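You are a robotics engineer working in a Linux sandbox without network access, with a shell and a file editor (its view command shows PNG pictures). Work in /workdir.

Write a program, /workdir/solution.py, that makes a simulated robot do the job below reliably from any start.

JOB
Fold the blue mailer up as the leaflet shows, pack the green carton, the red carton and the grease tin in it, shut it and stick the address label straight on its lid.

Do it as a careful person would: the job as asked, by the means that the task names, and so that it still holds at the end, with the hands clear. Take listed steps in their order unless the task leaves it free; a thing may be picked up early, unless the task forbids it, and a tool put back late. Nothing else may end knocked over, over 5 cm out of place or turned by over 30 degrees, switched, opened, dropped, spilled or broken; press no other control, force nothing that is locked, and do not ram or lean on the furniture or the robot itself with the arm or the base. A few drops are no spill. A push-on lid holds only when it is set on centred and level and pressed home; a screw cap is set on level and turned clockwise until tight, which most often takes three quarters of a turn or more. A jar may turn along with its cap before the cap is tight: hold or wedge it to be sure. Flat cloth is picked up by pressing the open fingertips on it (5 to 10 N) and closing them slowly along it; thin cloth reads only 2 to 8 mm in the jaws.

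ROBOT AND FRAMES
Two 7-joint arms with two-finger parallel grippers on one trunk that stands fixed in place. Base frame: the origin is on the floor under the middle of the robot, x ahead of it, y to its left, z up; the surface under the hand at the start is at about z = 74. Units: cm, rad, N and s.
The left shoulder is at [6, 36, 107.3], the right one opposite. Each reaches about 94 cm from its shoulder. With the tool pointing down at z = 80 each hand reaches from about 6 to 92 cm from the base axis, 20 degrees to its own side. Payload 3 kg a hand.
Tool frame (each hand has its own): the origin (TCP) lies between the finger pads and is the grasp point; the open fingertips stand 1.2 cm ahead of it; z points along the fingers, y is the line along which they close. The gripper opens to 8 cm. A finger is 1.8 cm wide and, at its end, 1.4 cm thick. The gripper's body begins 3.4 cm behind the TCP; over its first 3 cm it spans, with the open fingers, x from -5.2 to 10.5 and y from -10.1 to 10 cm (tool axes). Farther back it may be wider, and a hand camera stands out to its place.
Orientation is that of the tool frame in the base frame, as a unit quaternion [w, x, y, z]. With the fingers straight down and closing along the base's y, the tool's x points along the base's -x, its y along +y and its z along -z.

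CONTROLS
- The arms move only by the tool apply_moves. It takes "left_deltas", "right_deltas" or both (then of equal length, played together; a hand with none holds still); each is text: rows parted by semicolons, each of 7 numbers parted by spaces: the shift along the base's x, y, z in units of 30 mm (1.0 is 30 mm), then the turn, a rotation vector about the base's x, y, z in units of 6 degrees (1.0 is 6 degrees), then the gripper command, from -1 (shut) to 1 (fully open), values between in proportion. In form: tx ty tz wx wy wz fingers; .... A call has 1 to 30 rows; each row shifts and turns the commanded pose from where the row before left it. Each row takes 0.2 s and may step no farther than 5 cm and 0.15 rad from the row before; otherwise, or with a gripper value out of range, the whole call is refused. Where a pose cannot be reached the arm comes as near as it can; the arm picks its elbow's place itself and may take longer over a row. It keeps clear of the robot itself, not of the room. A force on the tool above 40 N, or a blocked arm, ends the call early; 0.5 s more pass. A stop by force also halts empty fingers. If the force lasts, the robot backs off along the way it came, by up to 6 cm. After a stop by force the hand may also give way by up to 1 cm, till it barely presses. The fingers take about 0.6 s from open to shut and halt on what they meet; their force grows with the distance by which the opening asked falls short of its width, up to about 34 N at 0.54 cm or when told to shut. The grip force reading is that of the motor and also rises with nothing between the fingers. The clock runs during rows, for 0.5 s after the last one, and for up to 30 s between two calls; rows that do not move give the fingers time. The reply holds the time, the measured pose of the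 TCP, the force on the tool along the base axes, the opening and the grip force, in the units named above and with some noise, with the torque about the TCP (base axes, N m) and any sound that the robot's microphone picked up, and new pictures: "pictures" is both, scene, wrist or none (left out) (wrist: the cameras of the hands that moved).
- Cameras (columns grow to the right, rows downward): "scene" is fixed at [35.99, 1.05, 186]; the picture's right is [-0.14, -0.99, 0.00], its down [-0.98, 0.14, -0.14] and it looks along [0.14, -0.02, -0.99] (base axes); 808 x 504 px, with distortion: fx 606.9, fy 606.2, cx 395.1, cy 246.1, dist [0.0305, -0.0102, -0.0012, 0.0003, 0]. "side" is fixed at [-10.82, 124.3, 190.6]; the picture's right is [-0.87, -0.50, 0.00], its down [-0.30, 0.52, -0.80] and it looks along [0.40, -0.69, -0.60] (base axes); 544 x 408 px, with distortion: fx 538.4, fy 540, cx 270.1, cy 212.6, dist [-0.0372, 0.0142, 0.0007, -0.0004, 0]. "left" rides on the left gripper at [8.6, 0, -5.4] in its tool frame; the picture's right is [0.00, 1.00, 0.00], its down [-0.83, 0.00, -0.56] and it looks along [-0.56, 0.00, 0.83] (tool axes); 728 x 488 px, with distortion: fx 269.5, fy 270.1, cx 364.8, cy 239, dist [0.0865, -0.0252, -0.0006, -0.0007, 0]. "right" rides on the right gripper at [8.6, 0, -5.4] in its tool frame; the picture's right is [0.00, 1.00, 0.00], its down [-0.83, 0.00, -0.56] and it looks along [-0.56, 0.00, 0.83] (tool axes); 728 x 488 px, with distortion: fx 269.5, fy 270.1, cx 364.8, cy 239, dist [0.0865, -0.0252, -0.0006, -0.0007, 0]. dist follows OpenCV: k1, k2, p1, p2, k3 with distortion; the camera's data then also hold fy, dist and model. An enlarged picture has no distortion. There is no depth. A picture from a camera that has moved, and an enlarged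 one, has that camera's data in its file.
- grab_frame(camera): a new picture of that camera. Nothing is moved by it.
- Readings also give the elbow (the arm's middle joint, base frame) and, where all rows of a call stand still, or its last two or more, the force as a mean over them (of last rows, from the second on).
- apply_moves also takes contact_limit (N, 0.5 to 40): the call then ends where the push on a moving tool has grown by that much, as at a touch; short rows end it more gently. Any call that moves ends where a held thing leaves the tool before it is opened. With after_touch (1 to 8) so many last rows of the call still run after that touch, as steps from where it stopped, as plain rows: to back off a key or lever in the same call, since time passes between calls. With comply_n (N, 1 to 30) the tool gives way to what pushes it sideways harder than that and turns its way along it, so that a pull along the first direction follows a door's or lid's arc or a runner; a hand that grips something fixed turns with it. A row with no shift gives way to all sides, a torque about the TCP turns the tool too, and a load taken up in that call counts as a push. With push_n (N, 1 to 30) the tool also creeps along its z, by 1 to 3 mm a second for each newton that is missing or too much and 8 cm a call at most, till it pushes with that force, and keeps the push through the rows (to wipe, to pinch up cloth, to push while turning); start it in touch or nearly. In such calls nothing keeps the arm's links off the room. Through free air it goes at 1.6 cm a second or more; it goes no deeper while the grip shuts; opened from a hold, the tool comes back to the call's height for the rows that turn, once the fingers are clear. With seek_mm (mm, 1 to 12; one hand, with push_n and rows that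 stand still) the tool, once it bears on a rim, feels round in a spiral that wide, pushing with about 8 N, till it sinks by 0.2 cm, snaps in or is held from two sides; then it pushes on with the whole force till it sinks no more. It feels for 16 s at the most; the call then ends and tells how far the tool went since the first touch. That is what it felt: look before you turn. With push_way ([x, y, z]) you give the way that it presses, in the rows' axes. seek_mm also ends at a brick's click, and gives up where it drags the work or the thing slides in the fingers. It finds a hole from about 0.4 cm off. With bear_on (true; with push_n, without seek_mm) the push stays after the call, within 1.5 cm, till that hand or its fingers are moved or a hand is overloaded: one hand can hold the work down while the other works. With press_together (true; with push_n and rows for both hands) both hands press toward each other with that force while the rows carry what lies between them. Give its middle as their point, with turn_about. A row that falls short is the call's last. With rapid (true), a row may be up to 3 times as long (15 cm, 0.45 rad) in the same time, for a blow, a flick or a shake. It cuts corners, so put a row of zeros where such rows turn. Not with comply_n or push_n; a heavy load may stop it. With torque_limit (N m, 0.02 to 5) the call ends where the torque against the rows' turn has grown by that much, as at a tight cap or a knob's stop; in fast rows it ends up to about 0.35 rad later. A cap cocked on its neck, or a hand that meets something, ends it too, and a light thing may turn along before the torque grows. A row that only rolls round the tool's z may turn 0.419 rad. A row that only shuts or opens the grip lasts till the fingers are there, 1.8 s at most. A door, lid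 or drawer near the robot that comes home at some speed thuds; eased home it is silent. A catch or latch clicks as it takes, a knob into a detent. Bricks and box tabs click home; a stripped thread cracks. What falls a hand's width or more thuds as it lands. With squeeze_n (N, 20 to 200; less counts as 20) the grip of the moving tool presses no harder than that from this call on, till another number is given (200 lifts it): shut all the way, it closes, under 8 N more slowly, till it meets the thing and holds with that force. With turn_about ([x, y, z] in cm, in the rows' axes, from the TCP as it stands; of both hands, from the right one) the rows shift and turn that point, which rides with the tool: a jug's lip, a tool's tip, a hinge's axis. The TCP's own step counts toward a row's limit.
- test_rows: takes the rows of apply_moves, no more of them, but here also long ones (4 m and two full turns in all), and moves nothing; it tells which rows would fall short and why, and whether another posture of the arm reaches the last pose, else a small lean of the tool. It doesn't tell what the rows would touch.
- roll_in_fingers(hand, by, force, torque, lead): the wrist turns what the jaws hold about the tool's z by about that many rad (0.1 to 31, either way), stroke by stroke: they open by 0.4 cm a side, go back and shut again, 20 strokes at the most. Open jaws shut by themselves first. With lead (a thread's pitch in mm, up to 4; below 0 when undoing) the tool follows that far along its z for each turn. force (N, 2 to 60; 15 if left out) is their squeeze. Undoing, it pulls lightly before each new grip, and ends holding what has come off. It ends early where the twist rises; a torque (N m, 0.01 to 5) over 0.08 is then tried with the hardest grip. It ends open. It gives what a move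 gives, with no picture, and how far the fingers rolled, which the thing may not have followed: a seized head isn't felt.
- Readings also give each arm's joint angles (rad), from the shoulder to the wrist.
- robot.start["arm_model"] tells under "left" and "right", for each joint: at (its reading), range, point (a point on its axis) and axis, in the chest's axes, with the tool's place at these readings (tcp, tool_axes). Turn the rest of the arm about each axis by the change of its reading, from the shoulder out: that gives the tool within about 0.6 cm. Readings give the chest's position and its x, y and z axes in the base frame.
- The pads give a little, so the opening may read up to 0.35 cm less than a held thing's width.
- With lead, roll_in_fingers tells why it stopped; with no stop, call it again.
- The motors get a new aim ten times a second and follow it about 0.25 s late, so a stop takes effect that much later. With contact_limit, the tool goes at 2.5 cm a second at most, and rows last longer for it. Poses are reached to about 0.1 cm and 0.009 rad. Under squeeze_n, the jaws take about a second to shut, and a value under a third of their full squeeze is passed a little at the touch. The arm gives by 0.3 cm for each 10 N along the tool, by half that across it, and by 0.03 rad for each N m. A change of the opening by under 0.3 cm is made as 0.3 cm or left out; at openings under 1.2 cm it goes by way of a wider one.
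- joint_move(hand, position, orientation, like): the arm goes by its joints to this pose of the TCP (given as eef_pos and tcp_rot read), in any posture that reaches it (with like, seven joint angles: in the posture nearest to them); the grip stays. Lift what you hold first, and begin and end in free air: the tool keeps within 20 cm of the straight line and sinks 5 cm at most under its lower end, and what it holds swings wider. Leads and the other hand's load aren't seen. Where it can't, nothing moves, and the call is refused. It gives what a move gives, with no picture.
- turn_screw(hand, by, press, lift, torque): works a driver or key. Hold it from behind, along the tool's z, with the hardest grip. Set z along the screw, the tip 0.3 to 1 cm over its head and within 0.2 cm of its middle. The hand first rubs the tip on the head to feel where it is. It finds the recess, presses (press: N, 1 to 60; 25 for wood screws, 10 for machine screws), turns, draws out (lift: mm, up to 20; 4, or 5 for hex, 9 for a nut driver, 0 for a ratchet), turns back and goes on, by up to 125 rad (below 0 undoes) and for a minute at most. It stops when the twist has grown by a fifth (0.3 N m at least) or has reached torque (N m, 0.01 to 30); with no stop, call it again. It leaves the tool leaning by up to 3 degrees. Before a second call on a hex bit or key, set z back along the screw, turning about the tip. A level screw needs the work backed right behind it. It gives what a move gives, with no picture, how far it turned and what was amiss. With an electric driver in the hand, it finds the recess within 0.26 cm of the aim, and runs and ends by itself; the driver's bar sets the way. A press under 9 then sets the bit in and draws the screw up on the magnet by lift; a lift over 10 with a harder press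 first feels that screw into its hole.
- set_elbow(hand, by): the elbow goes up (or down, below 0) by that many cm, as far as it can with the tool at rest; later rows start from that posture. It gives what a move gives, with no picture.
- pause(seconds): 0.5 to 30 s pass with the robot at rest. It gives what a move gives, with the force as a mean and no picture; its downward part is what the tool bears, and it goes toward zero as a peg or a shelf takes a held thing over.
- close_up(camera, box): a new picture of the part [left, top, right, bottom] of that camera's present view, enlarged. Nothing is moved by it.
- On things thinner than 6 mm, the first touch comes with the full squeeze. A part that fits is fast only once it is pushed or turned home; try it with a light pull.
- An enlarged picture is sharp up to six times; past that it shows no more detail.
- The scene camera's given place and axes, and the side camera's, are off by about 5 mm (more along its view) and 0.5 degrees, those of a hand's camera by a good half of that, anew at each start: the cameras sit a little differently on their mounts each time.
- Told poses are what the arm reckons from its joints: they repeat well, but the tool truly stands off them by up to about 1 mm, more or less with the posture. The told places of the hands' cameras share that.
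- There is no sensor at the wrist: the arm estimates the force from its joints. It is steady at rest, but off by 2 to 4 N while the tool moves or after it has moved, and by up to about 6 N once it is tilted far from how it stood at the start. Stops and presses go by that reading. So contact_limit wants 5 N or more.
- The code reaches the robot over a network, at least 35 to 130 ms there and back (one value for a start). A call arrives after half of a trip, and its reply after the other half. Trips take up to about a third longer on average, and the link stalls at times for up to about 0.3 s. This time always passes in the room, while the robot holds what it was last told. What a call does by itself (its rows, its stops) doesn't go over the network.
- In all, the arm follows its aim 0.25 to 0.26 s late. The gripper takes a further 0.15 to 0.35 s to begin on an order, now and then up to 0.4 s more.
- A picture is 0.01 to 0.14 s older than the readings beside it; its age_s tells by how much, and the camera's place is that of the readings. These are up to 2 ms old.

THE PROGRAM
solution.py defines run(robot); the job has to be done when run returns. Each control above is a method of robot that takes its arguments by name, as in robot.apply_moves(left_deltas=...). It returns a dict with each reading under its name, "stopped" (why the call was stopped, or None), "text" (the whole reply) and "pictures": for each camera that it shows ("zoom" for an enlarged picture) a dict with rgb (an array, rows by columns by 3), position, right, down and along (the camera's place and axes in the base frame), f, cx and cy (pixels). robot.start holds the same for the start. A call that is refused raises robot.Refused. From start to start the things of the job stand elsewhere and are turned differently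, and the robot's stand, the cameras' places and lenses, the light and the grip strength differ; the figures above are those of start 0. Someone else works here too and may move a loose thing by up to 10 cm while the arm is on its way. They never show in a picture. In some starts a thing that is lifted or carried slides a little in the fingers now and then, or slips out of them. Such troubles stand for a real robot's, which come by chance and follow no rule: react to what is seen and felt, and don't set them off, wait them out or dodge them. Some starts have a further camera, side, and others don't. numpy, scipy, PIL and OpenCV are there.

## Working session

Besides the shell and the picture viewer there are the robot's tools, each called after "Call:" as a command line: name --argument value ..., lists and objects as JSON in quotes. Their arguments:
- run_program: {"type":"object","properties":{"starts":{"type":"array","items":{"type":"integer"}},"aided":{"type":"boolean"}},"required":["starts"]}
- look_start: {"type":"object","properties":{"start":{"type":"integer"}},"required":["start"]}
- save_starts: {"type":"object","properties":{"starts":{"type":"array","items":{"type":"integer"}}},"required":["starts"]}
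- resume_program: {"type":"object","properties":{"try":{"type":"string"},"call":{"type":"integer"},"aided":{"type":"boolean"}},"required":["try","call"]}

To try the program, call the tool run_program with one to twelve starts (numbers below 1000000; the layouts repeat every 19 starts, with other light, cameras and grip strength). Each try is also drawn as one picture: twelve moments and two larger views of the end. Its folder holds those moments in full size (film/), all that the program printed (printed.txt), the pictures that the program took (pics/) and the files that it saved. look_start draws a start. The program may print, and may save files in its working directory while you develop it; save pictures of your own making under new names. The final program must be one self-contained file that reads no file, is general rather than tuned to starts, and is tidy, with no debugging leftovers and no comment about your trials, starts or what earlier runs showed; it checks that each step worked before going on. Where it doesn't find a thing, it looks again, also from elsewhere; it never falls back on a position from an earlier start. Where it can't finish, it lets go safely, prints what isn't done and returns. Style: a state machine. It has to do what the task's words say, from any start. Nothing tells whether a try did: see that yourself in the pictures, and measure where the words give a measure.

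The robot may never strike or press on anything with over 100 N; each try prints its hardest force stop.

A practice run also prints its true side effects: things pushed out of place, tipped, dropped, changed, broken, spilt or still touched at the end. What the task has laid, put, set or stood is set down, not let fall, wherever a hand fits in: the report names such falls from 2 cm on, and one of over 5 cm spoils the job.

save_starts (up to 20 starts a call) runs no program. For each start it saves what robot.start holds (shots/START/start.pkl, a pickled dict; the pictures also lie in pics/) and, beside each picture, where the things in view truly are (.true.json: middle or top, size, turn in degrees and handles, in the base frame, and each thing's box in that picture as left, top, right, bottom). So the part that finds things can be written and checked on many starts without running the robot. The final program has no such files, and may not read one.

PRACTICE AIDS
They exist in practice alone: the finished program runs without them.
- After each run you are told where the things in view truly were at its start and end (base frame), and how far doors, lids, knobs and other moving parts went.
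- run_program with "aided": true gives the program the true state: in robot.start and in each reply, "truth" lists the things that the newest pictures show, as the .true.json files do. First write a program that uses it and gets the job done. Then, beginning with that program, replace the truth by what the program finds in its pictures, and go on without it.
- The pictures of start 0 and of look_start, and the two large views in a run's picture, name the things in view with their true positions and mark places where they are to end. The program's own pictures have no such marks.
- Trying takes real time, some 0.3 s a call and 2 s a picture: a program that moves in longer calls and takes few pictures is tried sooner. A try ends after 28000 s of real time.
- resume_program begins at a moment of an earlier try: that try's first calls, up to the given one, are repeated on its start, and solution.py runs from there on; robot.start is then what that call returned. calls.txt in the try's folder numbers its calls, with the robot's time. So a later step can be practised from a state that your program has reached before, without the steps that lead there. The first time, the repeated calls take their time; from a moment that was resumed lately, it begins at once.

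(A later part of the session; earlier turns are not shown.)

```bash
cd /workdir; sed 's/look:[0-9]*<//; s/[RL][otiFB]=[-0-9.]* *//g' runs/088_start19/log.txt | cut -c1-130 | sed -n 4,28p; P=runs/088_start19/pics; ls $P | grep png | sed -n '20,32p' | tr '\n' ' '
```

```text
      LOOK approach:641<shut:917 [56.39, -0.1, -90.0] d=0.01 B=89 tuck=25 Rw=94 Lw=93
#7 t=572 shut:918 | l e0.20 F1,0,4 o6.28 el23,25 
#8 t=576 shut:920 | l e0.11 F0,-2,4 o3.59 el25,24 
      LOOK shut:926 [56.66, -0.2, -90.0] d=0.29 F=90 B=91 lid=3 tuck=140 Rw=94 Lw=93
#12 t=579 shut:928 | l e0.11 F4,1,4 o3.63 el21,22 
      LOOK shut:926 [56.53, -0.24, -89.68] d=0.20 F=90 B=91 lid=21 tuck=143 Rw=94 Lw=93
#16 t=583 shut:928 | l e0.23 F4,2,4 o4.10 el22,22 
      LOOK shut:930 [55.97, -0.28, -89.37] d=0.62 F=90 B=91 lid=51 tuck=128 Rw=94 Lw=93
#20 t=586 shut:932 | l e0.38 F2,0,8 o4.72 el23,24 
      >>  [55.42, -0.35, -89.34] F=89.4 B=91.1 lid=62.5 tuck=120.7 Rw=94.2 Lw=93.2
#22 t=588 shut:935 | l e0.09 F3,1,4 o6.47 el23,24 
      >>  [54.77, -0.28, -89.37] F=89.3 B=91.1 lid=66.3 tuck=105.2 Rw=94.2 Lw=93.2
#24 t=590 shut:937 | l e0.11 F-2,1,4 o6.44 el24,23 
      >>  [54.81, -0.27, -89.39] F=89.3 B=91.1 lid=88.0 tuck=91.7 Rw=94.2 Lw=93.2
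#26 t=592 shut:939 | l e0.04 F0,3,0 o6.44 el20,26 
      >>  [54.78, -0.28, -89.37] F=89.3 B=91.0 lid=46.8 tuck=83.2 Rw=94.2 Lw=93.2
#28 t=595 stand_back:634 | l e0.08 F2,0,-1 o6.44 el12,37 | r e0.07 F0,-2,-1 o3.35 el12,-37 
      LOOK stand_back:635<shut:942 [54.79, -0.27, -89.35] d=1.18 Rw=94 Lw=93
#32 t=599 approach:640 | l e0.11 F1,1,-1 o8.00 el20,25 
      LOOK approach:641<press_lid:948<shut:943 [54.78, -0.26, -89.32] d=0.01 F=89 lid=47 tuck=83 Rw=94 Lw=93
#36 t=603 press_lid:949 | l e0.07 F1,1,2 o8.00 el24,22 
#37 t=606 pause 
#38 t=608 press_lid:951 | l e0.11 F2,1,2 o8.00 el20,25 
#39 t=611 stand_back:634 | l e0.10 F2,0,0 o8.00 el12,37 | r e0.10 F0,0,0 o3.35 el12,-37 
      LOOK stand_back:635<press_lid:953<shut:943 [58.2, -0.3, -88.87] d=3.50 Rw=94 Lw=93
349_left.png 350_right.png 352_zoom.png 353_left.png 354_right.png 359_zoom.png 360_left.png 361_right.png 362_zoom.png 363_right.png 365_zoom.png 366_right.png 372_zoom.png 
```

```bash
cd /workdir; for r in 069 070 071; do echo $r; sed 's/[RL][otiFB]=[-0-9.]* *//g' runs/${r}_start0/log.txt | cut -c1-150 | tail -16; done; sed 's/[RL][otiFB]=[-0-9.]* *//g' runs/082_start0/log.txt | grep -v "^#" | cut -c1-100
```

```text
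069
      >>   ([57.1, -0.5, 74.2], -92.0, 0) B=89.3 lid=1.5 tuck=39 Lw=93.2 Rw=93.1
#5 t=548.2 | l e0.12 F-1,0,3 o6.28 el24,25 
      >> t2  ([58.0, -0.6, 74.1], -93.0, 0) B=89.4 F=89.8 lid=4.8 tuck=83.1 Lw=93.2 Rw=93.1
#7 t=550.7 | l e0.15 F-1,-1,5 o6.10 el26,24 
      >> t3  ([58.0, -0.6, 74.1], -93.0, 0) B=90.8 F=89.8 lid=10.7 tuck=122.7 Lw=93.2 Rw=93.1
#9 t=552.4 | l e0.73 F0,1,2 o6.08 el26,24 stopped in row 5 (left hand): the force on the tool changed by as much as was asked; the comman
d 4.579317005123464
      >>   ([58.0, -0.6, 74.1], -93.0, 0) B=90.8 F=89.8 lid=2.7 tuck=86.4 Lw=93.2 Rw=93.1
#11 t=554.9 | l e0.09 F2,-1,2 o6.16 el25,24 
      >> c12  ([57.1, -0.5, 74.1], -92.0, 0) B=91.1 F=89.8 lid=8.1 tuck=81 Lw=93.2 Rw=93.1
#13 t=558.3 | l e0.69 F0,-1,-1 o5.63 el24,24 stopped in row 9 (left hand): the held thing left the tool; the commanded pose is now the measu
#14 t=559.0 | l e0.74 F0,3,12 o5.63 el24,24 
      >> c25  ([54.6, -0.5, 74.2], -92.0, 0) B=90.5 F=89.8 lid=-1.3 tuck=91.5 Lw=93.2 Rw=93.1
#16 t=561.5 | l e2.02 F-1,5,34 o5.67 el24,24 
HALT
      >> halt  ([54.6, -0.5, 74.4], -92.0, 2) B=90.4 F=89.8 lid=6.4 tuck=88.9 Lw=93.1 Rw=93.1
070
#12 t=555.4 | l e0.14 F2,-2,2 o4.12 el26,24 
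   REFIND [57.33 -0.5  74.  ] -92.0 B=91.1 F=89.8 lid=7.3 tuck=136.7 Lw=93.2 Rw=93.1
#15 t=558.0 | l e0.55 F0,2,12 o4.45 el25,24 
   REFIND [56.4 -0.5 74. ] -92.0 B=91.1 F=89.8 lid=11.1 tuck=134 Lw=93.2 Rw=93.1
#18 t=561.2 | l e0.59 F-2,0,11 o5.51 el24,24 
   REFIND [56.34 -0.59 74.  ] -92.0 B=91 F=89.8 lid=31.4 tuck=121.2 Lw=93.2 Rw=93.1
#21 t=563.7 | l e0.39 F1,-1,4 o6.25 el25,24 
      >> c54  ([56.5, -0.6, 74.1], -92.0, 0) B=91.1 F=89.8 lid=45.9 tuck=118.3 Lw=93.2 Rw=93.1
#23 t=566.2 | l e0.48 F-2,2,8 o7.27 el25,24 
      >> c71  ([56.5, -0.6, 74.1], -92.0, 0) B=91.1 F=89.6 lid=59.3 tuck=106.9 Lw=93.2 Rw=93.1
#25 t=568.6 | l e0.17 F-4,0,6 o7.94 el25,23 
      >> c90  ([56.1, -0.5, 74.1], -92.0, 0) B=91 F=89.5 lid=82 tuck=96.8 Lw=93.1 Rw=93.1
#27 t=570.5 | l e0.06 F1,-1,-3 o7.97 el22,26 
      >> c91  ([56.1, -0.5, 74.1], -92.0, 0) B=91 F=89.5 lid=71.3 tuck=103.4 Lw=93.1 Rw=93.1
#29 t=573.6 | l e0.07 F-1,-1,-2 o7.97 el19,37 | r e0.06 F0,-1,1 o3.37 el19,-37 
   FIND [56.1  -0.53 74.  ] -91.8 Lw=93.1
071
7.3 [0.6, 1.1, 1.4] [ 0.02 -4.15  7.32]
      >>   ([56.1, -0.5, 74.1], -92.0, 0) B=91.1 F=89.3 lid=87.9 tuck=91.7 Lw=93.1
#12 t=584.8 | l e0.05 F0,0,1 o7.97 el23,22 
7.1 [-0.5, 0.0, 1.2] [-0.01 -4.08  7.06]
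      >>   ([56.1, -0.5, 74.1], -92.0, 0) B=91.1 F=89.3 lid=89.5 tuck=90.2 Lw=93.1
#14 t=586.0 | l e0.03 F0,0,2 o7.97 el23,22 
6.95 [-0.5, -0.1, 1.9] [-0.   -4.07  6.97]
      >>   ([56.1, -0.5, 74.1], -92.0, 0) B=91.1 F=89.3 lid=90 tuck=89.7 Lw=93.1 Rw=93.1
#16 t=587.3 | l e0.04 F1,0,2 o7.97 el24,22 
6.8 [0.7, -0.2, 1.7] [-0.01 -4.08  6.83]
      >>   ([56.1, -0.5, 74.1], -92.0, 0) B=91.1 F=89.3 lid=91.1 tuck=88.5 Lw=93.1 Rw=93.1
#18 t=589.2 | l e0.09 F0,-1,-1 o7.97 el21,24 
      >> p1  ([56.1, -0.5, 74.1], -92.0, 0) B=91.1 F=89.3 lid=90.8 tuck=88.8 Lw=93.1 Rw=93.1
      >>   ([56.1, -0.5, 74.1], -92.0, 0) B=91.1 F=89.3 lid=90.8 tuck=88.8 Lw=93.1 Rw=93.1
#22 t=612.9 | l e0.09 F0,-1,-1 o7.97 el19,37 | r e0.04 F0,-2,-1 o3.37 el19,-37 
   FIND [56.1  -0.53 74.  ] -91.8 Rw=93.1
    start [90.8, 88.8, 91.1, 89.3]
    (-4.1, 6.8) [90.7, 89.0, 91.1, 89.3]
    up [90.7, 89.0, 91.1, 89.3]
    (0, 6.8) [90.8, 88.9, 91.0, 89.3]
    up [90.5, 89.1, 91.0, 89.3]
    (3, 6.8) [90.5, 89.1, 91.0, 89.3]
    up [86.3, 93.2, 91.0, 89.3]
    (3, 6.6) [91.5, 88.1, 90.7, 89.3]
    up [86.4, 93.1, 90.7, 89.3]
    (-4.1, 6.8) [91.2, 88.4, 90.7, 89.3]
    up [86.5, 92.9, 90.7, 89.3]
    (-4.1, 6.4) [91.5, 88.1, 90.9, 89.4]
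    up [86.8, 92.8, 90.9, 89.4]
    (-4.1, 6.8) [90.8, 88.9, 90.9, 89.4]
    up [86.8, 92.8, 90.9, 89.4]
    (-4.1, 6.0) [91.5, 88.1, 90.9, 89.4]
    up [91.4, 88.3, 91.0, 89.4]
```

```bash
cd /workdir/dev/f; wc -l *; cat 00_head.py 10_arms.py
```

```text
  134 00_head.py
  125 10_arms.py
   88 20_card.py
   57 30_eyes.py
   63 40_bench.py
  135 50_moves.py
  396 60_job.py
   71 90_dev.py
   58 91_truth.py
    4 x1.py
 1131 total
"""Folds a roll-end mailer, packs two cartons and a tin in it, shuts it and labels its lid.

Lengths are in cm and angles in degrees. The mailer's own frame has its origin on the table under
the middle of the floor panel, u along the floor's long side, v toward the lid and z up.
"""
import re
from collections import Counter, namedtuple

import cv2
import numpy as np
from scipy.optimize import least_squares
from scipy.spatial.transform import Rotation

TABLE = 74.0
HANDS = ('left', 'right')


class Trouble(Exception):
    """A step did not go as planned."""


# ---------------------------------------------------------------- geometry

def vec(*values):
    return np.array(values, float)


def sin(angle):
    return np.sin(np.radians(angle))


def cos(angle):
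    return np.cos(np.radians(angle))


def wrap(angle, low=-180.0, span=360.0):
    return (angle - low) % span + low


def rot(vector):
    """The rotation matrix of a rotation vector in degrees."""
    return cv2.Rodrigues(np.radians(vec(*vector)))[0]


def rotvec(R):
    return np.degrees(Rotation.from_matrix(R).as_rotvec())


def rot_x(angle):
    return rot((angle, 0, 0))


def rot_y(angle):
    return rot((0, angle, 0))


def rot_z(angle):
    return rot((0, 0, angle))


def rise(height):
    return vec(0, 0, height)


TIP = 1.28          # how far the fingertips stand ahead of the TCP
FINGER = 1.45       # a finger's thickness


class Pose(namedtuple('Pose', 'p R jaws rows', defaults=(1,))):
    """A waypoint: the TCP's place and axes, the opening, and the least number of rows to get there."""

    def shifted(self, du=0.0, dv=0.0, dz=0.0, **changes):
        return self._replace(p=self.p + vec(du, dv, dz), **changes)

    def turned(self, Q, about):
        return self._replace(p=vec(*about) + Q @ (self.p - about), R=Q @ self.R)

    def using(self, jaws, rows=1):
        return self._replace(jaws=jaws, rows=rows)


def tool(azimuth, lean=0.0, roll=0.0):
    """Fingers down, with the hand camera toward the azimuth (0 is +u, 90 is +v).

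    The hand leans toward its camera by lean, and toward the azimuth plus 90 by roll.
    """
    return rot_z(azimuth) @ rot_x(-roll) @ rot_y(lean) @ np.diag([1.0, -1.0, -1.0])


def leaning(azimuth, outward, forward):
    """Like tool, but leaning toward +u and toward -v."""
    return rot((forward, outward, 0)) @ tool(azimuth)


def tips_at(point, R, jaws, rows=1, corner=(0, 0, TIP)):
    """The pose that puts this corner of the fingers (tool axes) at the point."""
    return Pose(vec(*point) - R @ corner, R, jaws, rows)


class Frame:
    """The frame of a thing on the table.

    With side -1 it is mirrored in u and the hands swap parts, so one routine serves both ends of
    the mailer: the hand named work is on the side of +u, the hand named aid on the other.
    """

    def __init__(self, x, y, yaw, side=1):
        self.x, self.y, self.yaw, self.side = x, y, yaw, side
        self.origin = vec(x, y, TABLE)
        self.R = rot_z(yaw) @ np.diag([side, 1, 1])
        self.aid, self.work = HANDS[::side]

    def facing(self, side):
        return Frame(self.x, self.y, self.yaw, side)

    def to_base(self, points):
        return self.origin + np.asarray(points, float) @ self.R.T

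    def from_base(self, points):
        return (np.asarray(points, float) - self.origin) @ self.R

    def place(self, pose):
        return pose._replace(p=self.to_base(pose.p), R=self.R @ pose.R @ np.diag([1, self.side, 1]))

    def take(self, pose):
        """The reverse of place."""
        return pose._replace(p=self.from_base(pose.p), R=self.R.T @ pose.R @ np.diag([1, self.side, 1]))

    def offset_from(self, other, radius=10.0):
        """About how far a point at that radius has gone between the two frames."""
        turn = np.radians(abs(wrap(self.yaw - other.yaw)))
        return np.hypot(self.x - other.x, self.y - other.y) + radius * turn


# ---------------------------------------------------------------- the arms

DOWN = tool(180)
PARK = {'left': Pose(vec(58, 38, 108), tool(90, 22), None),
        'right': Pose(vec(58, -38, 108), tool(-90, 22), None)}
PARK_JOINTS = (-0.1, -0.05, -0.05, 2.12, 0.4, 1.17, -1.9)
MID_YAW = {'left': -75.0, 'right': 75.0}        # the middle of each wrist's range
FAST = dict(step=4.5, turn=8.0)


def split_turn(R, hand):
    """An orientation as a lean (two numbers) and a yaw inside the wrist's range."""
    axis = np.cross(rise(-1), R[:, 2])
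    size = np.linalg.norm(axis)
    lean = axis / max(size, 1e-9) * np.degrees(np.arctan2(size, -R[2, 2]))
    Q = rot(-lean) @ R @ DOWN.T
    return vec(lean[0], lean[1], wrap(np.degrees(np.arctan2(Q[1, 0], Q[0, 0])), MID_YAW[hand] - 180))


def join_turn(parts):
    return rot((parts[0], parts[1], 0)) @ rot_z(parts[2]) @ DOWN


class Arms:
    """Plays paths of waypoints (base frame) and keeps the newest readings."""

    def __init__(self, robot):
        self.robot = robot
        self.now = dict(robot.start)
        self.aim = {hand: self.pose(hand) for hand in HANDS}
        self.clicks = 0

    def call(self, control, **args):
        try:
            reply = getattr(self.robot, control)(**args)
        except self.robot.Refused as refusal:
            raise Trouble(f'{control} was refused: {refusal}') from None
        self.now.update(reply)
        self.clicks += sum(line.count('click') for line in re.findall(r'heard:.*', reply['text']))
        return reply

    def pose(self, hand):
        w, x, y, z = self.now[hand + '_tcp_rot']
        return Pose(vec(*self.now[hand + '_eef_pos']), Rotation.from_quat([x, y, z, w]).as_matrix(),
                    self.opening(hand))

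    def tips(self, hand):
        pose = self.pose(hand)
        return pose.p + pose.R[:, 2] * TIP

    def opening(self, hand):
        return self.now[hand + '_opening']

    def force(self, hand):
        return vec(*self.now[hand + '_force'])

    def wait(self, seconds):
        self.call('pause', seconds=seconds)

    def move(self, paths, step=3.0, turn=6.9, holding=False):
        """Plays the hands' paths together, waypoint by waypoint; raises Trouble if they are held up."""
        rows = self.interpolate(paths, step, turn)
        done, count = 0, len(next(iter(rows.values())))
        while done < count:
            reply = self.call('apply_moves', **{
                hand + '_deltas': ';'.join(self.row(hand, pose) for pose in poses[done:done + 30])
                for hand, poses in rows.items()})
            stop = reply['stopped'] or ''
            if not stop and all(self.on_aim(hand) for hand in rows):
                done += 30
                continue
            for hand in rows:
                self.aim[hand] = self.pose(hand)._replace(jaws=self.aim[hand].jaws)
            row = re.search(r'row (\d+)', stop)
            if holding or 'left the tool' not in stop or not row:
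                raise Trouble(stop or 'a hand did not get to its aim')
            done += int(row.group(1))           # only a flap slid off a finger

    def on_aim(self, hand):
        miss = np.linalg.norm(self.pose(hand).p - self.aim[hand].p)
        return miss < 0.45 + 0.035 * np.linalg.norm(self.force(hand))

    def interpolate(self, paths, step, turn):
        rows = {hand: [self.aim[hand]] for hand in paths}
        for index in range(max(map(len, paths.values()))):
            legs, count = {}, 1
            for hand, path in paths.items():
                start, goal = rows[hand][-1], path[min(index, len(path) - 1)]
                first = split_turn(start.R, hand)
                change = split_turn(goal.R, hand) - first
                swing = 20 * max(np.linalg.norm(rotvec(join_turn(first + change * (t + 0.05))
                                                       @ join_turn(first + change * t).T))
                                 for t in (0, 0.5, 0.95))
                count = max(count, np.linalg.norm(goal.p - start.p) / step, swing / turn,
                            goal.rows if index < len(path) else 1)
                legs[hand] = start, goal, first, change
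            count = int(np.ceil(count - 1e-6))
            for hand, (start, goal, first, change) in legs.items():
                jaws = start.jaws if goal.jaws is None else goal.jaws
                rows[hand] += [Pose(start.p + (goal.p - start.p) * t, join_turn(first + change * t), jaws)
                               for t in np.arange(1, count + 1) / count]
        return {hand: poses[1:] for hand, poses in rows.items()}

    def row(self, hand, pose):
        last = self.aim[hand]
        shift, turn = np.round(pose.p - last.p, 2), np.round(rotvec(pose.R @ last.R.T), 2)
        self.aim[hand] = Pose(last.p + shift, rot(turn) @ last.R, pose.jaws)
        fingers = np.clip(pose.jaws / 4 - 1, -1, 1)
        return ' '.join(f'{number:.5f}' for number in (*shift / 3, *turn / 6, fingers))

    def park(self, hands=HANDS):
        """Takes the hands up beside the work, their cameras on it and their elbows high."""
        self.move({hand: [PARK[hand]] for hand in hands}, **FAST)
        for hand in hands:
            off = np.abs(vec(*self.now[hand + '_joint angles']) - PARK_JOINTS)
            if max(off[1], off[4], off[6]) > 0.25:
                self.straighten(hand)

    def straighten(self, hand):
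        x, y, z, w = Rotation.from_matrix(PARK[hand].R).as_quat()
        self.call('joint_move', hand=hand, position=PARK[hand].p.tolist(), orientation=[w, x, y, z],
                  like=list(PARK_JOINTS))
        self.aim[hand] = self.pose(hand)._replace(jaws=self.aim[hand].jaws)
```

```bash
cd /workdir/dev/f; cat 20_card.py 30_eyes.py 40_bench.py
```

```text
# ---------------------------------------------------------------- the mailer's blank

CARD = 0.3
HALF_DEPTH = 5.66       # from the floor's middle to the front and back creases
WALL = 6.9              # the front wall's height
RIDGE = 23.53           # the tuck flap's crease on the blank
RIM = 7.05              # the height of the shut lid
END = {1: 'right', -1: 'left'}

Panel = namedtuple('Panel', 'parent hinge outward outline')


def blank_panels():
    """Each panel: what it hangs on, a point of its crease, its way out from there, its flat outline."""
    def both(half):
        return np.array(half + [(-u, v) for u, v in reversed(half)])

    panels = {
        'floor': Panel(None, None, None, both([(9.83, -5.66), (9.83, 5.66)])),
        'front': Panel('floor', (0, -5.66), (0, -1), both([(9.58, -5.66), (9.58, -12.56)])),
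        'back': Panel('floor', (0, 5.66), (0, 1), both([(9.58, 5.66), (9.58, 12.6)])),
        'lid': Panel('back', (0, 12.59), (0, 1), both([(8.8, 12.59), (8.8, 23.58)])),
        'tuck': Panel('lid', (0, RIDGE), (0, 1), both([(8.26, RIDGE), (8.26, 27.7), (7.6, 29.2), (6.1, 29.88)]))}
    ear = [(9.48, 12.38), (12.3, 12.2), (14.8, 10.8), (14.8, 6.35), (14.35, 5.96), (9.48, 5.96)]
    wing = [(8.7, 12.83), (9.7, 12.95), (10.7, 13.35), (11.8, 14.05), (12.9, 15.1), (14.72, 17.5),
            (14.72, 20.8), (8.7, 22.93)]
    for sign, end in END.items():
        for name, parent, outline in (
                ('outer', 'floor', [(9.83, -5.8), (16.85, -5.8), (16.85, 5.8), (9.83, 5.8)]),
                ('top', end + ' outer', [(16.73, -5.42), (17.41, -5.4), (17.41, 5.4), (16.73, 5.42)]),
                ('inner', end + ' top', [(17.41, -5.4), (24.16, -5.1), (24.16, 5.1), (17.41, 5.4)]),
                ('front ear', 'front', [(u, -v) for u, v in ear]),
                ('back ear', 'back', ear),
                ('wing', 'lid', wing)):
            panels[f'{end} {name}'] = Panel(parent, (sign * outline[0][0], 0), (sign, 0),
                                            np.array(outline) * (sign, 1))
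    return panels


PANELS = blank_panels()


def placement(name, folds):
    """The turn and shift that take a panel from the flat blank into the mailer's frame."""
    panel = PANELS[name]
    if panel.parent is None:
        return np.eye(3), np.zeros(3)
    R, t = placement(panel.parent, folds)
    hinge = vec(*panel.hinge, CARD / 2)
    Q = rot(vec(panel.outward[1], -panel.outward[0], 0) * folds.get(name, 0.0))
    return R @ Q, t + R @ (hinge - Q @ hinge)


def on_panel(name, folds, u, v, depth=0.0):
    """Where a point of the flat blank is once folded; depth 0 is the face that ends up outside."""
    R, t = placement(name, folds)
    return R @ vec(u, v, depth) + t


def finger_points(jaws, fingers):
    """The fingers' edges in the tool frame, from the tips back."""
    z = np.arange(TIP, -2.6, -0.1)
    half_width = np.interp(-z, [-TIP, -0.93, 0.67, 2.57], [0.55, 0.87, 0.87, 1.0])
    thickness = np.interp(-z, [0.67, 2.57], [FINGER, 2.8])
    return np.array([[sx * half_width[i], sy * (jaws / 2 + outer * thickness[i]), z[i]]
                     for i in range(len(z)) for sy in fingers for sx in (-1, 1) for outer in (0, 1)])


def touching(name, folds, R, jaws, along, lever, rows=2, gap=0.0, fingers=(1,)):
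    """The pose at which the fingers bear on a panel's outer face.

    The fingertip's nearest corner is lever from the crease, and its middle at along on the crease.
    """
    panel = PANELS[name]
    out = vec(*panel.outward, 0)
    crease = np.abs(np.cross(out, rise(1)))
    hinge = vec(*panel.hinge, 0) @ out
    Q, t = placement(name, folds)
    points = finger_points(jaws, fingers) @ R.T @ Q
    tip = points[:4 * len(fingers)]
    p = out * (hinge + lever - (tip @ out).min()) + crease * (along - (tip @ crease).mean())
    points = points + p
    span = panel.outline @ crease[:2]
    over = ((points @ out <= (panel.outline @ out[:2]).max())
            & (points @ crease >= span.min()) & (points @ crease <= span.max()))
    return Pose(Q @ (p - rise(points[over, 2].max() + gap)) + t, R, jaws, rows)


# ---------------------------------------------------------------- seeing

class View:
    """A picture with its camera. The correction is the mount's error: a shift and a turn in the camera's axes."""

    def __init__(self, picture, camera):
        self.camera, self.rgb = camera, picture['rgb']
        self.told_position = vec(*picture['position'])
        self.told_axes = np.array([picture['right'], picture['down'], picture['along']], float)
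        self.focal = vec(picture['f'], picture.get('fy', picture['f']))
        self.centre = vec(picture['cx'], picture['cy'])
        self.dist = vec(*picture['dist']) if picture.get('dist') is not None else np.zeros(5)
        self.correct(np.zeros(6))

    def correct(self, correction):
        self.position = self.told_position + correction[:3] @ self.told_axes
        self.axes = rot(correction[3:]) @ self.told_axes
        return self

    def project(self, points):
        """Pixels of points in the base frame; far outside the picture for those behind the camera."""
        seen = (np.asarray(points, float) - self.position) @ self.axes.T
        flat = seen[..., :2] / np.maximum(seen[..., 2:], 1e-3)
        x, y = flat[..., 0], flat[..., 1]
        k1, k2, p1, p2, k3 = self.dist
        r2 = x * x + y * y
        gain = 1 + r2 * (k1 + r2 * (k2 + r2 * k3))
        bent = np.stack([x * gain + 2 * p1 * x * y + p2 * (r2 + 2 * x * x),
                         y * gain + p1 * (r2 + 2 * y * y) + 2 * p2 * x * y], -1)
        return np.where(r2[..., None] < 2.6, self.centre + self.focal * bent, -1e4)


class Eyes:
    def __init__(self, arms):
        self.arms = arms
        self.corrections = {camera: np.zeros(6) for camera in ('scene',) + HANDS}
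        self.overhead = View(arms.now['pictures']['scene'], 'scene')

    def view(self, camera):
        picture = self.arms.call('grab_frame', camera=camera)['pictures'][camera]
        return View(picture, camera).correct(self.corrections[camera])

    def close_view(self, point, radius):
        """An enlarged picture from the scene camera round that point."""
        height, width = self.overhead.rgb.shape[:2]
        x, y = self.overhead.project(point)
        size = self.overhead.focal[0] * radius / np.linalg.norm(point - self.overhead.position)
        box = np.clip([x - 1.3 * size, y - size, x + 1.3 * size, y + size], 0, [width, height] * 2)
        picture = self.arms.call('close_up', camera='scene', box=[int(edge) for edge in box])['pictures']['zoom']
        return View(picture, 'scene').correct(self.corrections['scene'])

    def views_of(self, frame, folds):
        flat = min(folds['left outer'], folds['right outer']) < 45
        centre = frame.to_base((0, 6 if folds['back'] < 45 else 2, 5))
        return [self.close_view(centre, 27 if flat else 18)] + [self.view(hand) for hand in HANDS]


# ---------------------------------------------------------------- where to work

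Thing = namedtuple('Thing', 'top yaw')                      # the middle of its top, and how it is turned
Block = namedtuple('Block', 'frame half_u half_v')          # something that stands on the table

# For each step: the least and the wanted distance behind the table's edge, the most x that the arms
# are good for, the wanted y, and the boxes (u0, u1, v0, v1) that the mailer and the hands sweep
# at the height of the order board and at that of the label feeder.
Stage = namedtuple('Stage', 'least wanted most y low high')
FLAT_BLANK = [(-24.2, 24.2, -6, 6), (-15, 17, -6, 30)]
STAGES = {
    'back wall': Stage(7, 19, 52, 3, FLAT_BLANK, FLAT_BLANK),
    'left wall': Stage(13, 30, 60, 3, [(-26, 0, -6, 21), (-29, 0, -3, 1)], [(0, 24.2, -6, 6)]),
    'right wall': Stage(13, 30, 60, 10, [(-10, 0, -6, 6)], [(0, 34, -11, 17), (0, 25, 0, 24), (0, 40, -3, 2)]),
    'packing': Stage(13, 28, 58, 0, [(-20, 0, -6, 6)], [(0, 16, -20, 10)]),
}


def box_points(u0, u1, v0, v1):
    u, v = np.meshgrid(np.linspace(u0, u1, 16), np.linspace(v0, v1, 8))
    return np.stack([u.ravel(), v.ravel(), np.zeros(u.size)], -1)


def clearance(points, block):
    """How far the nearest of the points (last but one axis) keeps from the block; negative inside."""
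    beyond = np.abs(block.frame.from_base(points)[..., :2]) - (block.half_u, block.half_v)
    return (np.linalg.norm(np.maximum(beyond, 0), axis=-1) + np.minimum(beyond.max(-1), 0)).min(-1)


class Bench:
    """The table's front edge and what stands beside the mailer."""

    def __init__(self, edge, board, feeder):
        self.edge, self.board, self.feeder = edge, board, feeder

    def place_for(self, step, side):
        """The square place for that step that keeps best clear of the board and the feeder."""
        stage = STAGES[step]
        wanted = vec(min(self.edge + stage.wanted, stage.most), stage.y)
        x, y = np.meshgrid(np.arange(max(self.edge + stage.least, wanted[0] - 7), wanted[0] + 2.1, 0.5),
                           np.arange(-14, 26, 0.5))
        places = np.stack([x.ravel(), y.ravel(), np.zeros(x.size)], -1)
        cost = (self.crowding(places, -90, stage.low, stage.high) + 0.03 * (places[:, 0] - wanted[0]) ** 2
                + 0.004 * (places[:, 1] - wanted[1]) ** 2)
        return Frame(*places[cost.argmin(), :2], -90, side)

    def push_for(self, frame, need):
        """The shift in u and v that brings the flat blank so much nearer to the edge, clear of the rest."""
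        slants = np.linspace(-0.6, 0.6, 13)
        shifts = np.stack([slants, -np.ones(13), np.zeros(13)], -1)
        shifts *= need / -(shifts @ frame.R[0])[:, None]
        cost = self.crowding(frame.to_base(shifts), frame.yaw, FLAT_BLANK, FLAT_BLANK) + 2 * slants ** 2
        return shifts[cost.argmin(), :2]

    def crowding(self, places, yaw, low, high):
        """For each place, a cost that grows as the boxes come nearer to the board or the feeder."""
        cost = 0
        for boxes, block in ((low, self.board), (high, self.feeder)):
            points = np.vstack([box_points(*box) for box in boxes]) @ rot_z(yaw).T
            cost = cost + np.maximum(2.5 - clearance(places[:, None] + points, block), 0) ** 2
        return cost
```

```bash
cd /workdir/dev/f; cat 50_moves.py
```

```text
# ---------------------------------------------------------------- ways of the hands, in the mailer's frame
# They are written for the end at +u; a mirrored frame makes them serve the other end.

def ease_down(pose, depth):
    """Comes down to a pose that just touches, and on by depth, slowly enough not to strike."""
    return [pose.shifted(dz=3), pose.shifted(dz=0.9), pose.shifted(dz=0.4, rows=3), pose.shifted(dz=0.4),
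            pose.shifted(dz=-depth, rows=int(np.ceil((0.4 + depth) / 0.05)))]


def hold_down(u, v, azimuth, lean, jaws=8.0, depth=0.45):
    """The hover, the way down and the way up of a hand that pins flat card to the table."""
    R, toward = tool(azimuth, lean), vec(cos(azimuth), sin(azimuth), 0)
    touch = tips_at((u, v, 0.15), R, jaws, corner=(0.85, 0, TIP))
    down = ease_down(touch, depth + 0.15)
    down[-1] = down[-1].shifted(*(-0.25 * (depth + 0.15) * toward))      # the leaning hand gives sideways
    return touch.shifted(dz=12), down, [touch.shifted(dz=0.5, rows=3), touch.shifted(dz=12)]


def front_wall_path(angle):
    """Shut fingers get under the front wall, which stands at that angle, and fold it well past upright."""
    def under_edge(fold, reach, rows=3, back=0.0):
        edge = (6.5, -HALF_DEPTH - WALL * cos(fold) - back, WALL * sin(fold))
        return tips_at(edge, tool(-90, 17), 0, rows, corner=(-0.87, 0, TIP - reach))

    def on_face(fold, lean, lever, rows=3, gap=0.0):
        return touching('front', {'front': fold}, tool(-90, lean), 0, 6.5, lever, rows, gap, (1, -1))

    if angle < 55:
        fold = [under_edge(angle, -3, 1, 2), under_edge(angle, 1.9, 2, 1), under_edge(angle, 1.9, 2, 0.3)]
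        fold += [under_edge(*leg) for leg in ((8, 1.7, 4), (20, 1.45), (30, 1.25), (45, 1.0), (60, 1.2))
                 if leg[0] > angle]
    else:
        fold = [on_face(60, 20, 5.5, 3, 1.0).shifted(dz=4), on_face(60, 20, 5.5, 3, 1.0)]
    fold += [on_face(a, lean, 5.5) for a, lean in ((75, 22), (90, 25), (110, 30), (125, 30), (135, 30))]
    fold += [on_face(a, 30, -3.9 / cos(a)) for a in (140, 146, 152)]
    back = [on_face(a, lean, 5.2, 2) for a, lean in ((135, 30), (120, 30), (100, 25), (85, 22), (70, 20))]
    return fold, back + [tips_at((9, -10.5, 10), tool(-90, 15), 0)]


def wall_grip(front, u, lean, height=5.5):
    """The pose in which the aid hand pinches the front wall from above."""
    return Pose(on_panel('front', {'front': front}, u, -HALF_DEPTH - height, CARD / 2),
                rot_x(90 - front) @ tool(180, lean), 0)


def floor_raised(grip, angles):
    """Ways of the hand on the front wall that swing the floor up about the back crease."""
    return [grip.turned(rot_x(0.35 * angle), (0, -HALF_DEPTH, CARD / 2))
            .turned(rot_x(-angle), (0, HALF_DEPTH, CARD / 2)).using(0, 2) for angle in angles]


def behind_tuck(back, lever=4.0, rows=2, gap=0.0):
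    """Shut fingers behind the tuck flap, which hold the back wall and the lid at that angle."""
    folds = {'back': back, 'lid': np.interp(back, (40, 80), (0, 12)), 'tuck': 3}
    return touching('tuck', folds, tool(0, 12), 0, 3, lever, rows, gap, (1, -1))


def on_back_ear(ear, back, rows=2, gap=0.0):
    """One open finger behind the back ear. The push also raises a back wall that leans."""
    azimuth, outward, forward, along, lever, raised = (
        np.interp(ear, (0, 20, 35, 50, 65, 90, 120, 140), column) for column in (
            (-5, -30, -52, -75, -92, -103, -108, -108), (28, 26, 21, 15, 10, 6, 2, 0),
            (3, 10, 12, 12, 12, 14, 16, 18), (8.8, 8.8, 9.2, 9.6, 9.8, 10, 10, 10),
            (4, 4, 4, 4, 3.9, 3.8, 3.8, 3.8), (2, 9, 10, 10, 8, 3, -1, -4)))
    folds = {'back': back + raised * (back < 85), 'right back ear': ear}
    return touching('right back ear', folds, leaning(azimuth, outward, forward), 8, along, lever, rows, gap)


def on_front_ear(ear, rows=2, gap=0.0):
    return touching('right front ear', {'front': 89, 'right front ear': ear}, tool(-90), 8, -9.0, 3.3, rows, gap)


def under_side(u, rows=2):
    return tips_at((u, -1, 4.35), tool(-90, 0, 28), 0, rows, corner=(0, FINGER, TIP))


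def on_inner_wall(outer, roll_in, roll, lever, jaws=0.0, rows=2):
    folds = {'right outer': outer, 'right top': roll_in / 2, 'right inner': roll_in / 2}
    return touching('right inner', folds, tool(-90, 0, roll), jaws, 0, lever, rows)


def astride_side(u, z, roll, jaws, width=None, rows=3):
    """The jaws astride the side wall, with the outer finger's pad at (u, z)."""
    width = jaws if width is None else width
    setback = 2.2 if roll < 0 else 0.0
    return tips_at((u, 0, z + setback), tool(-90, 0, roll), jaws, rows, corner=(0, -width / 2, TIP - setback))


def behind_far_wing(back, rows=3, gap=0.0):
    """The aid hand's shut fingers behind the lid's wing, where they push the back wall upright."""
    point = on_panel('left wing', {'back': back}, -13, 18.8) + vec(0, FINGER + gap, 0)
    return tips_at(point, tool(180, 15), 0, rows)


def on_wing(wing, rows=2, gap=0.0):
    azimuth, outward, forward = (
        np.interp(wing, (0, 30, 60, 90, 120, 160), column) for column in (
            (-55, -70, -90, -95, -97, -97), (12, 9, 5, 0, 0, 0), (0, 3, 6, 10, 15, 22)))
    return touching('right wing', {'back': 89.5, 'right wing': wing}, leaning(azimuth, outward, forward),
                    8, 18.8, 4.4, rows, gap)


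def tuck_pinch(tuck, jaws=0.0, rows=2, off=0.0):
    point = on_panel('tuck', {'back': 89.5, 'tuck': tuck}, 5, 28.6 + off, CARD / 2)
    return Pose(point, rot_x(tuck) @ tool(0), jaws, rows)


def on_tuck_edge(tuck, rows=2, above=0.0):
    """The front finger on the tuck flap's edge, the other behind the lid."""
    folds = {'back': 89.5, 'lid': np.interp(tuck, (25, 45, 90), (0, 2, 5)), 'tuck': tuck}
    return tips_at(on_panel('tuck', folds, 0, 29.88) + rise(above), tool(0), 6.3, rows, corner=(0, 4.05, TIP))


def astride_ridge(lid, tuck, depth, tilt=0.0, slack=0.0, rows=3):
    """The jaws astride the tuck crease, depth below it: one on the tuck flap, the other on the lid."""
    ridge = on_panel('lid', {'back': 89.5, 'lid': lid}, 0, RIDGE, CARD / 2)
    slope = lid - 0.5 - tilt
    flap = 180 - slope - tuck
    front = -min(depth / cos(flap), 6.35) * sin(max(flap, 0)) - CARD / 2 / cos(flap)
    rear = (depth * sin(slope) + CARD / 2) / cos(slope) + slack
    tips = ridge + rot_x(tilt) @ vec(0, (front + rear) / 2, -depth)
    return tips_at(tips, rot_x(tilt) @ tool(0), rear - front, rows)


def on_lid(lid, jaws, rows=3):
    """The rear fingertip on the lid, 4.3 cm behind the tuck crease."""
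    point = on_panel('lid', {'back': 89.5, 'lid': lid}, 0, RIDGE - 4.3)
    return tips_at(point, tool(0), jaws, rows, corner=(0, -jaws / 2, TIP))


def label_pinch(u, v, z, pitch, jaws, rows=3):
    """The fingers pitched toward +v, with the lower one's tip at (u, v, z)."""
    return tips_at((u, v, z), rot_x(90 - pitch) @ tool(0), jaws, rows, corner=(0, jaws / 2, TIP))
```

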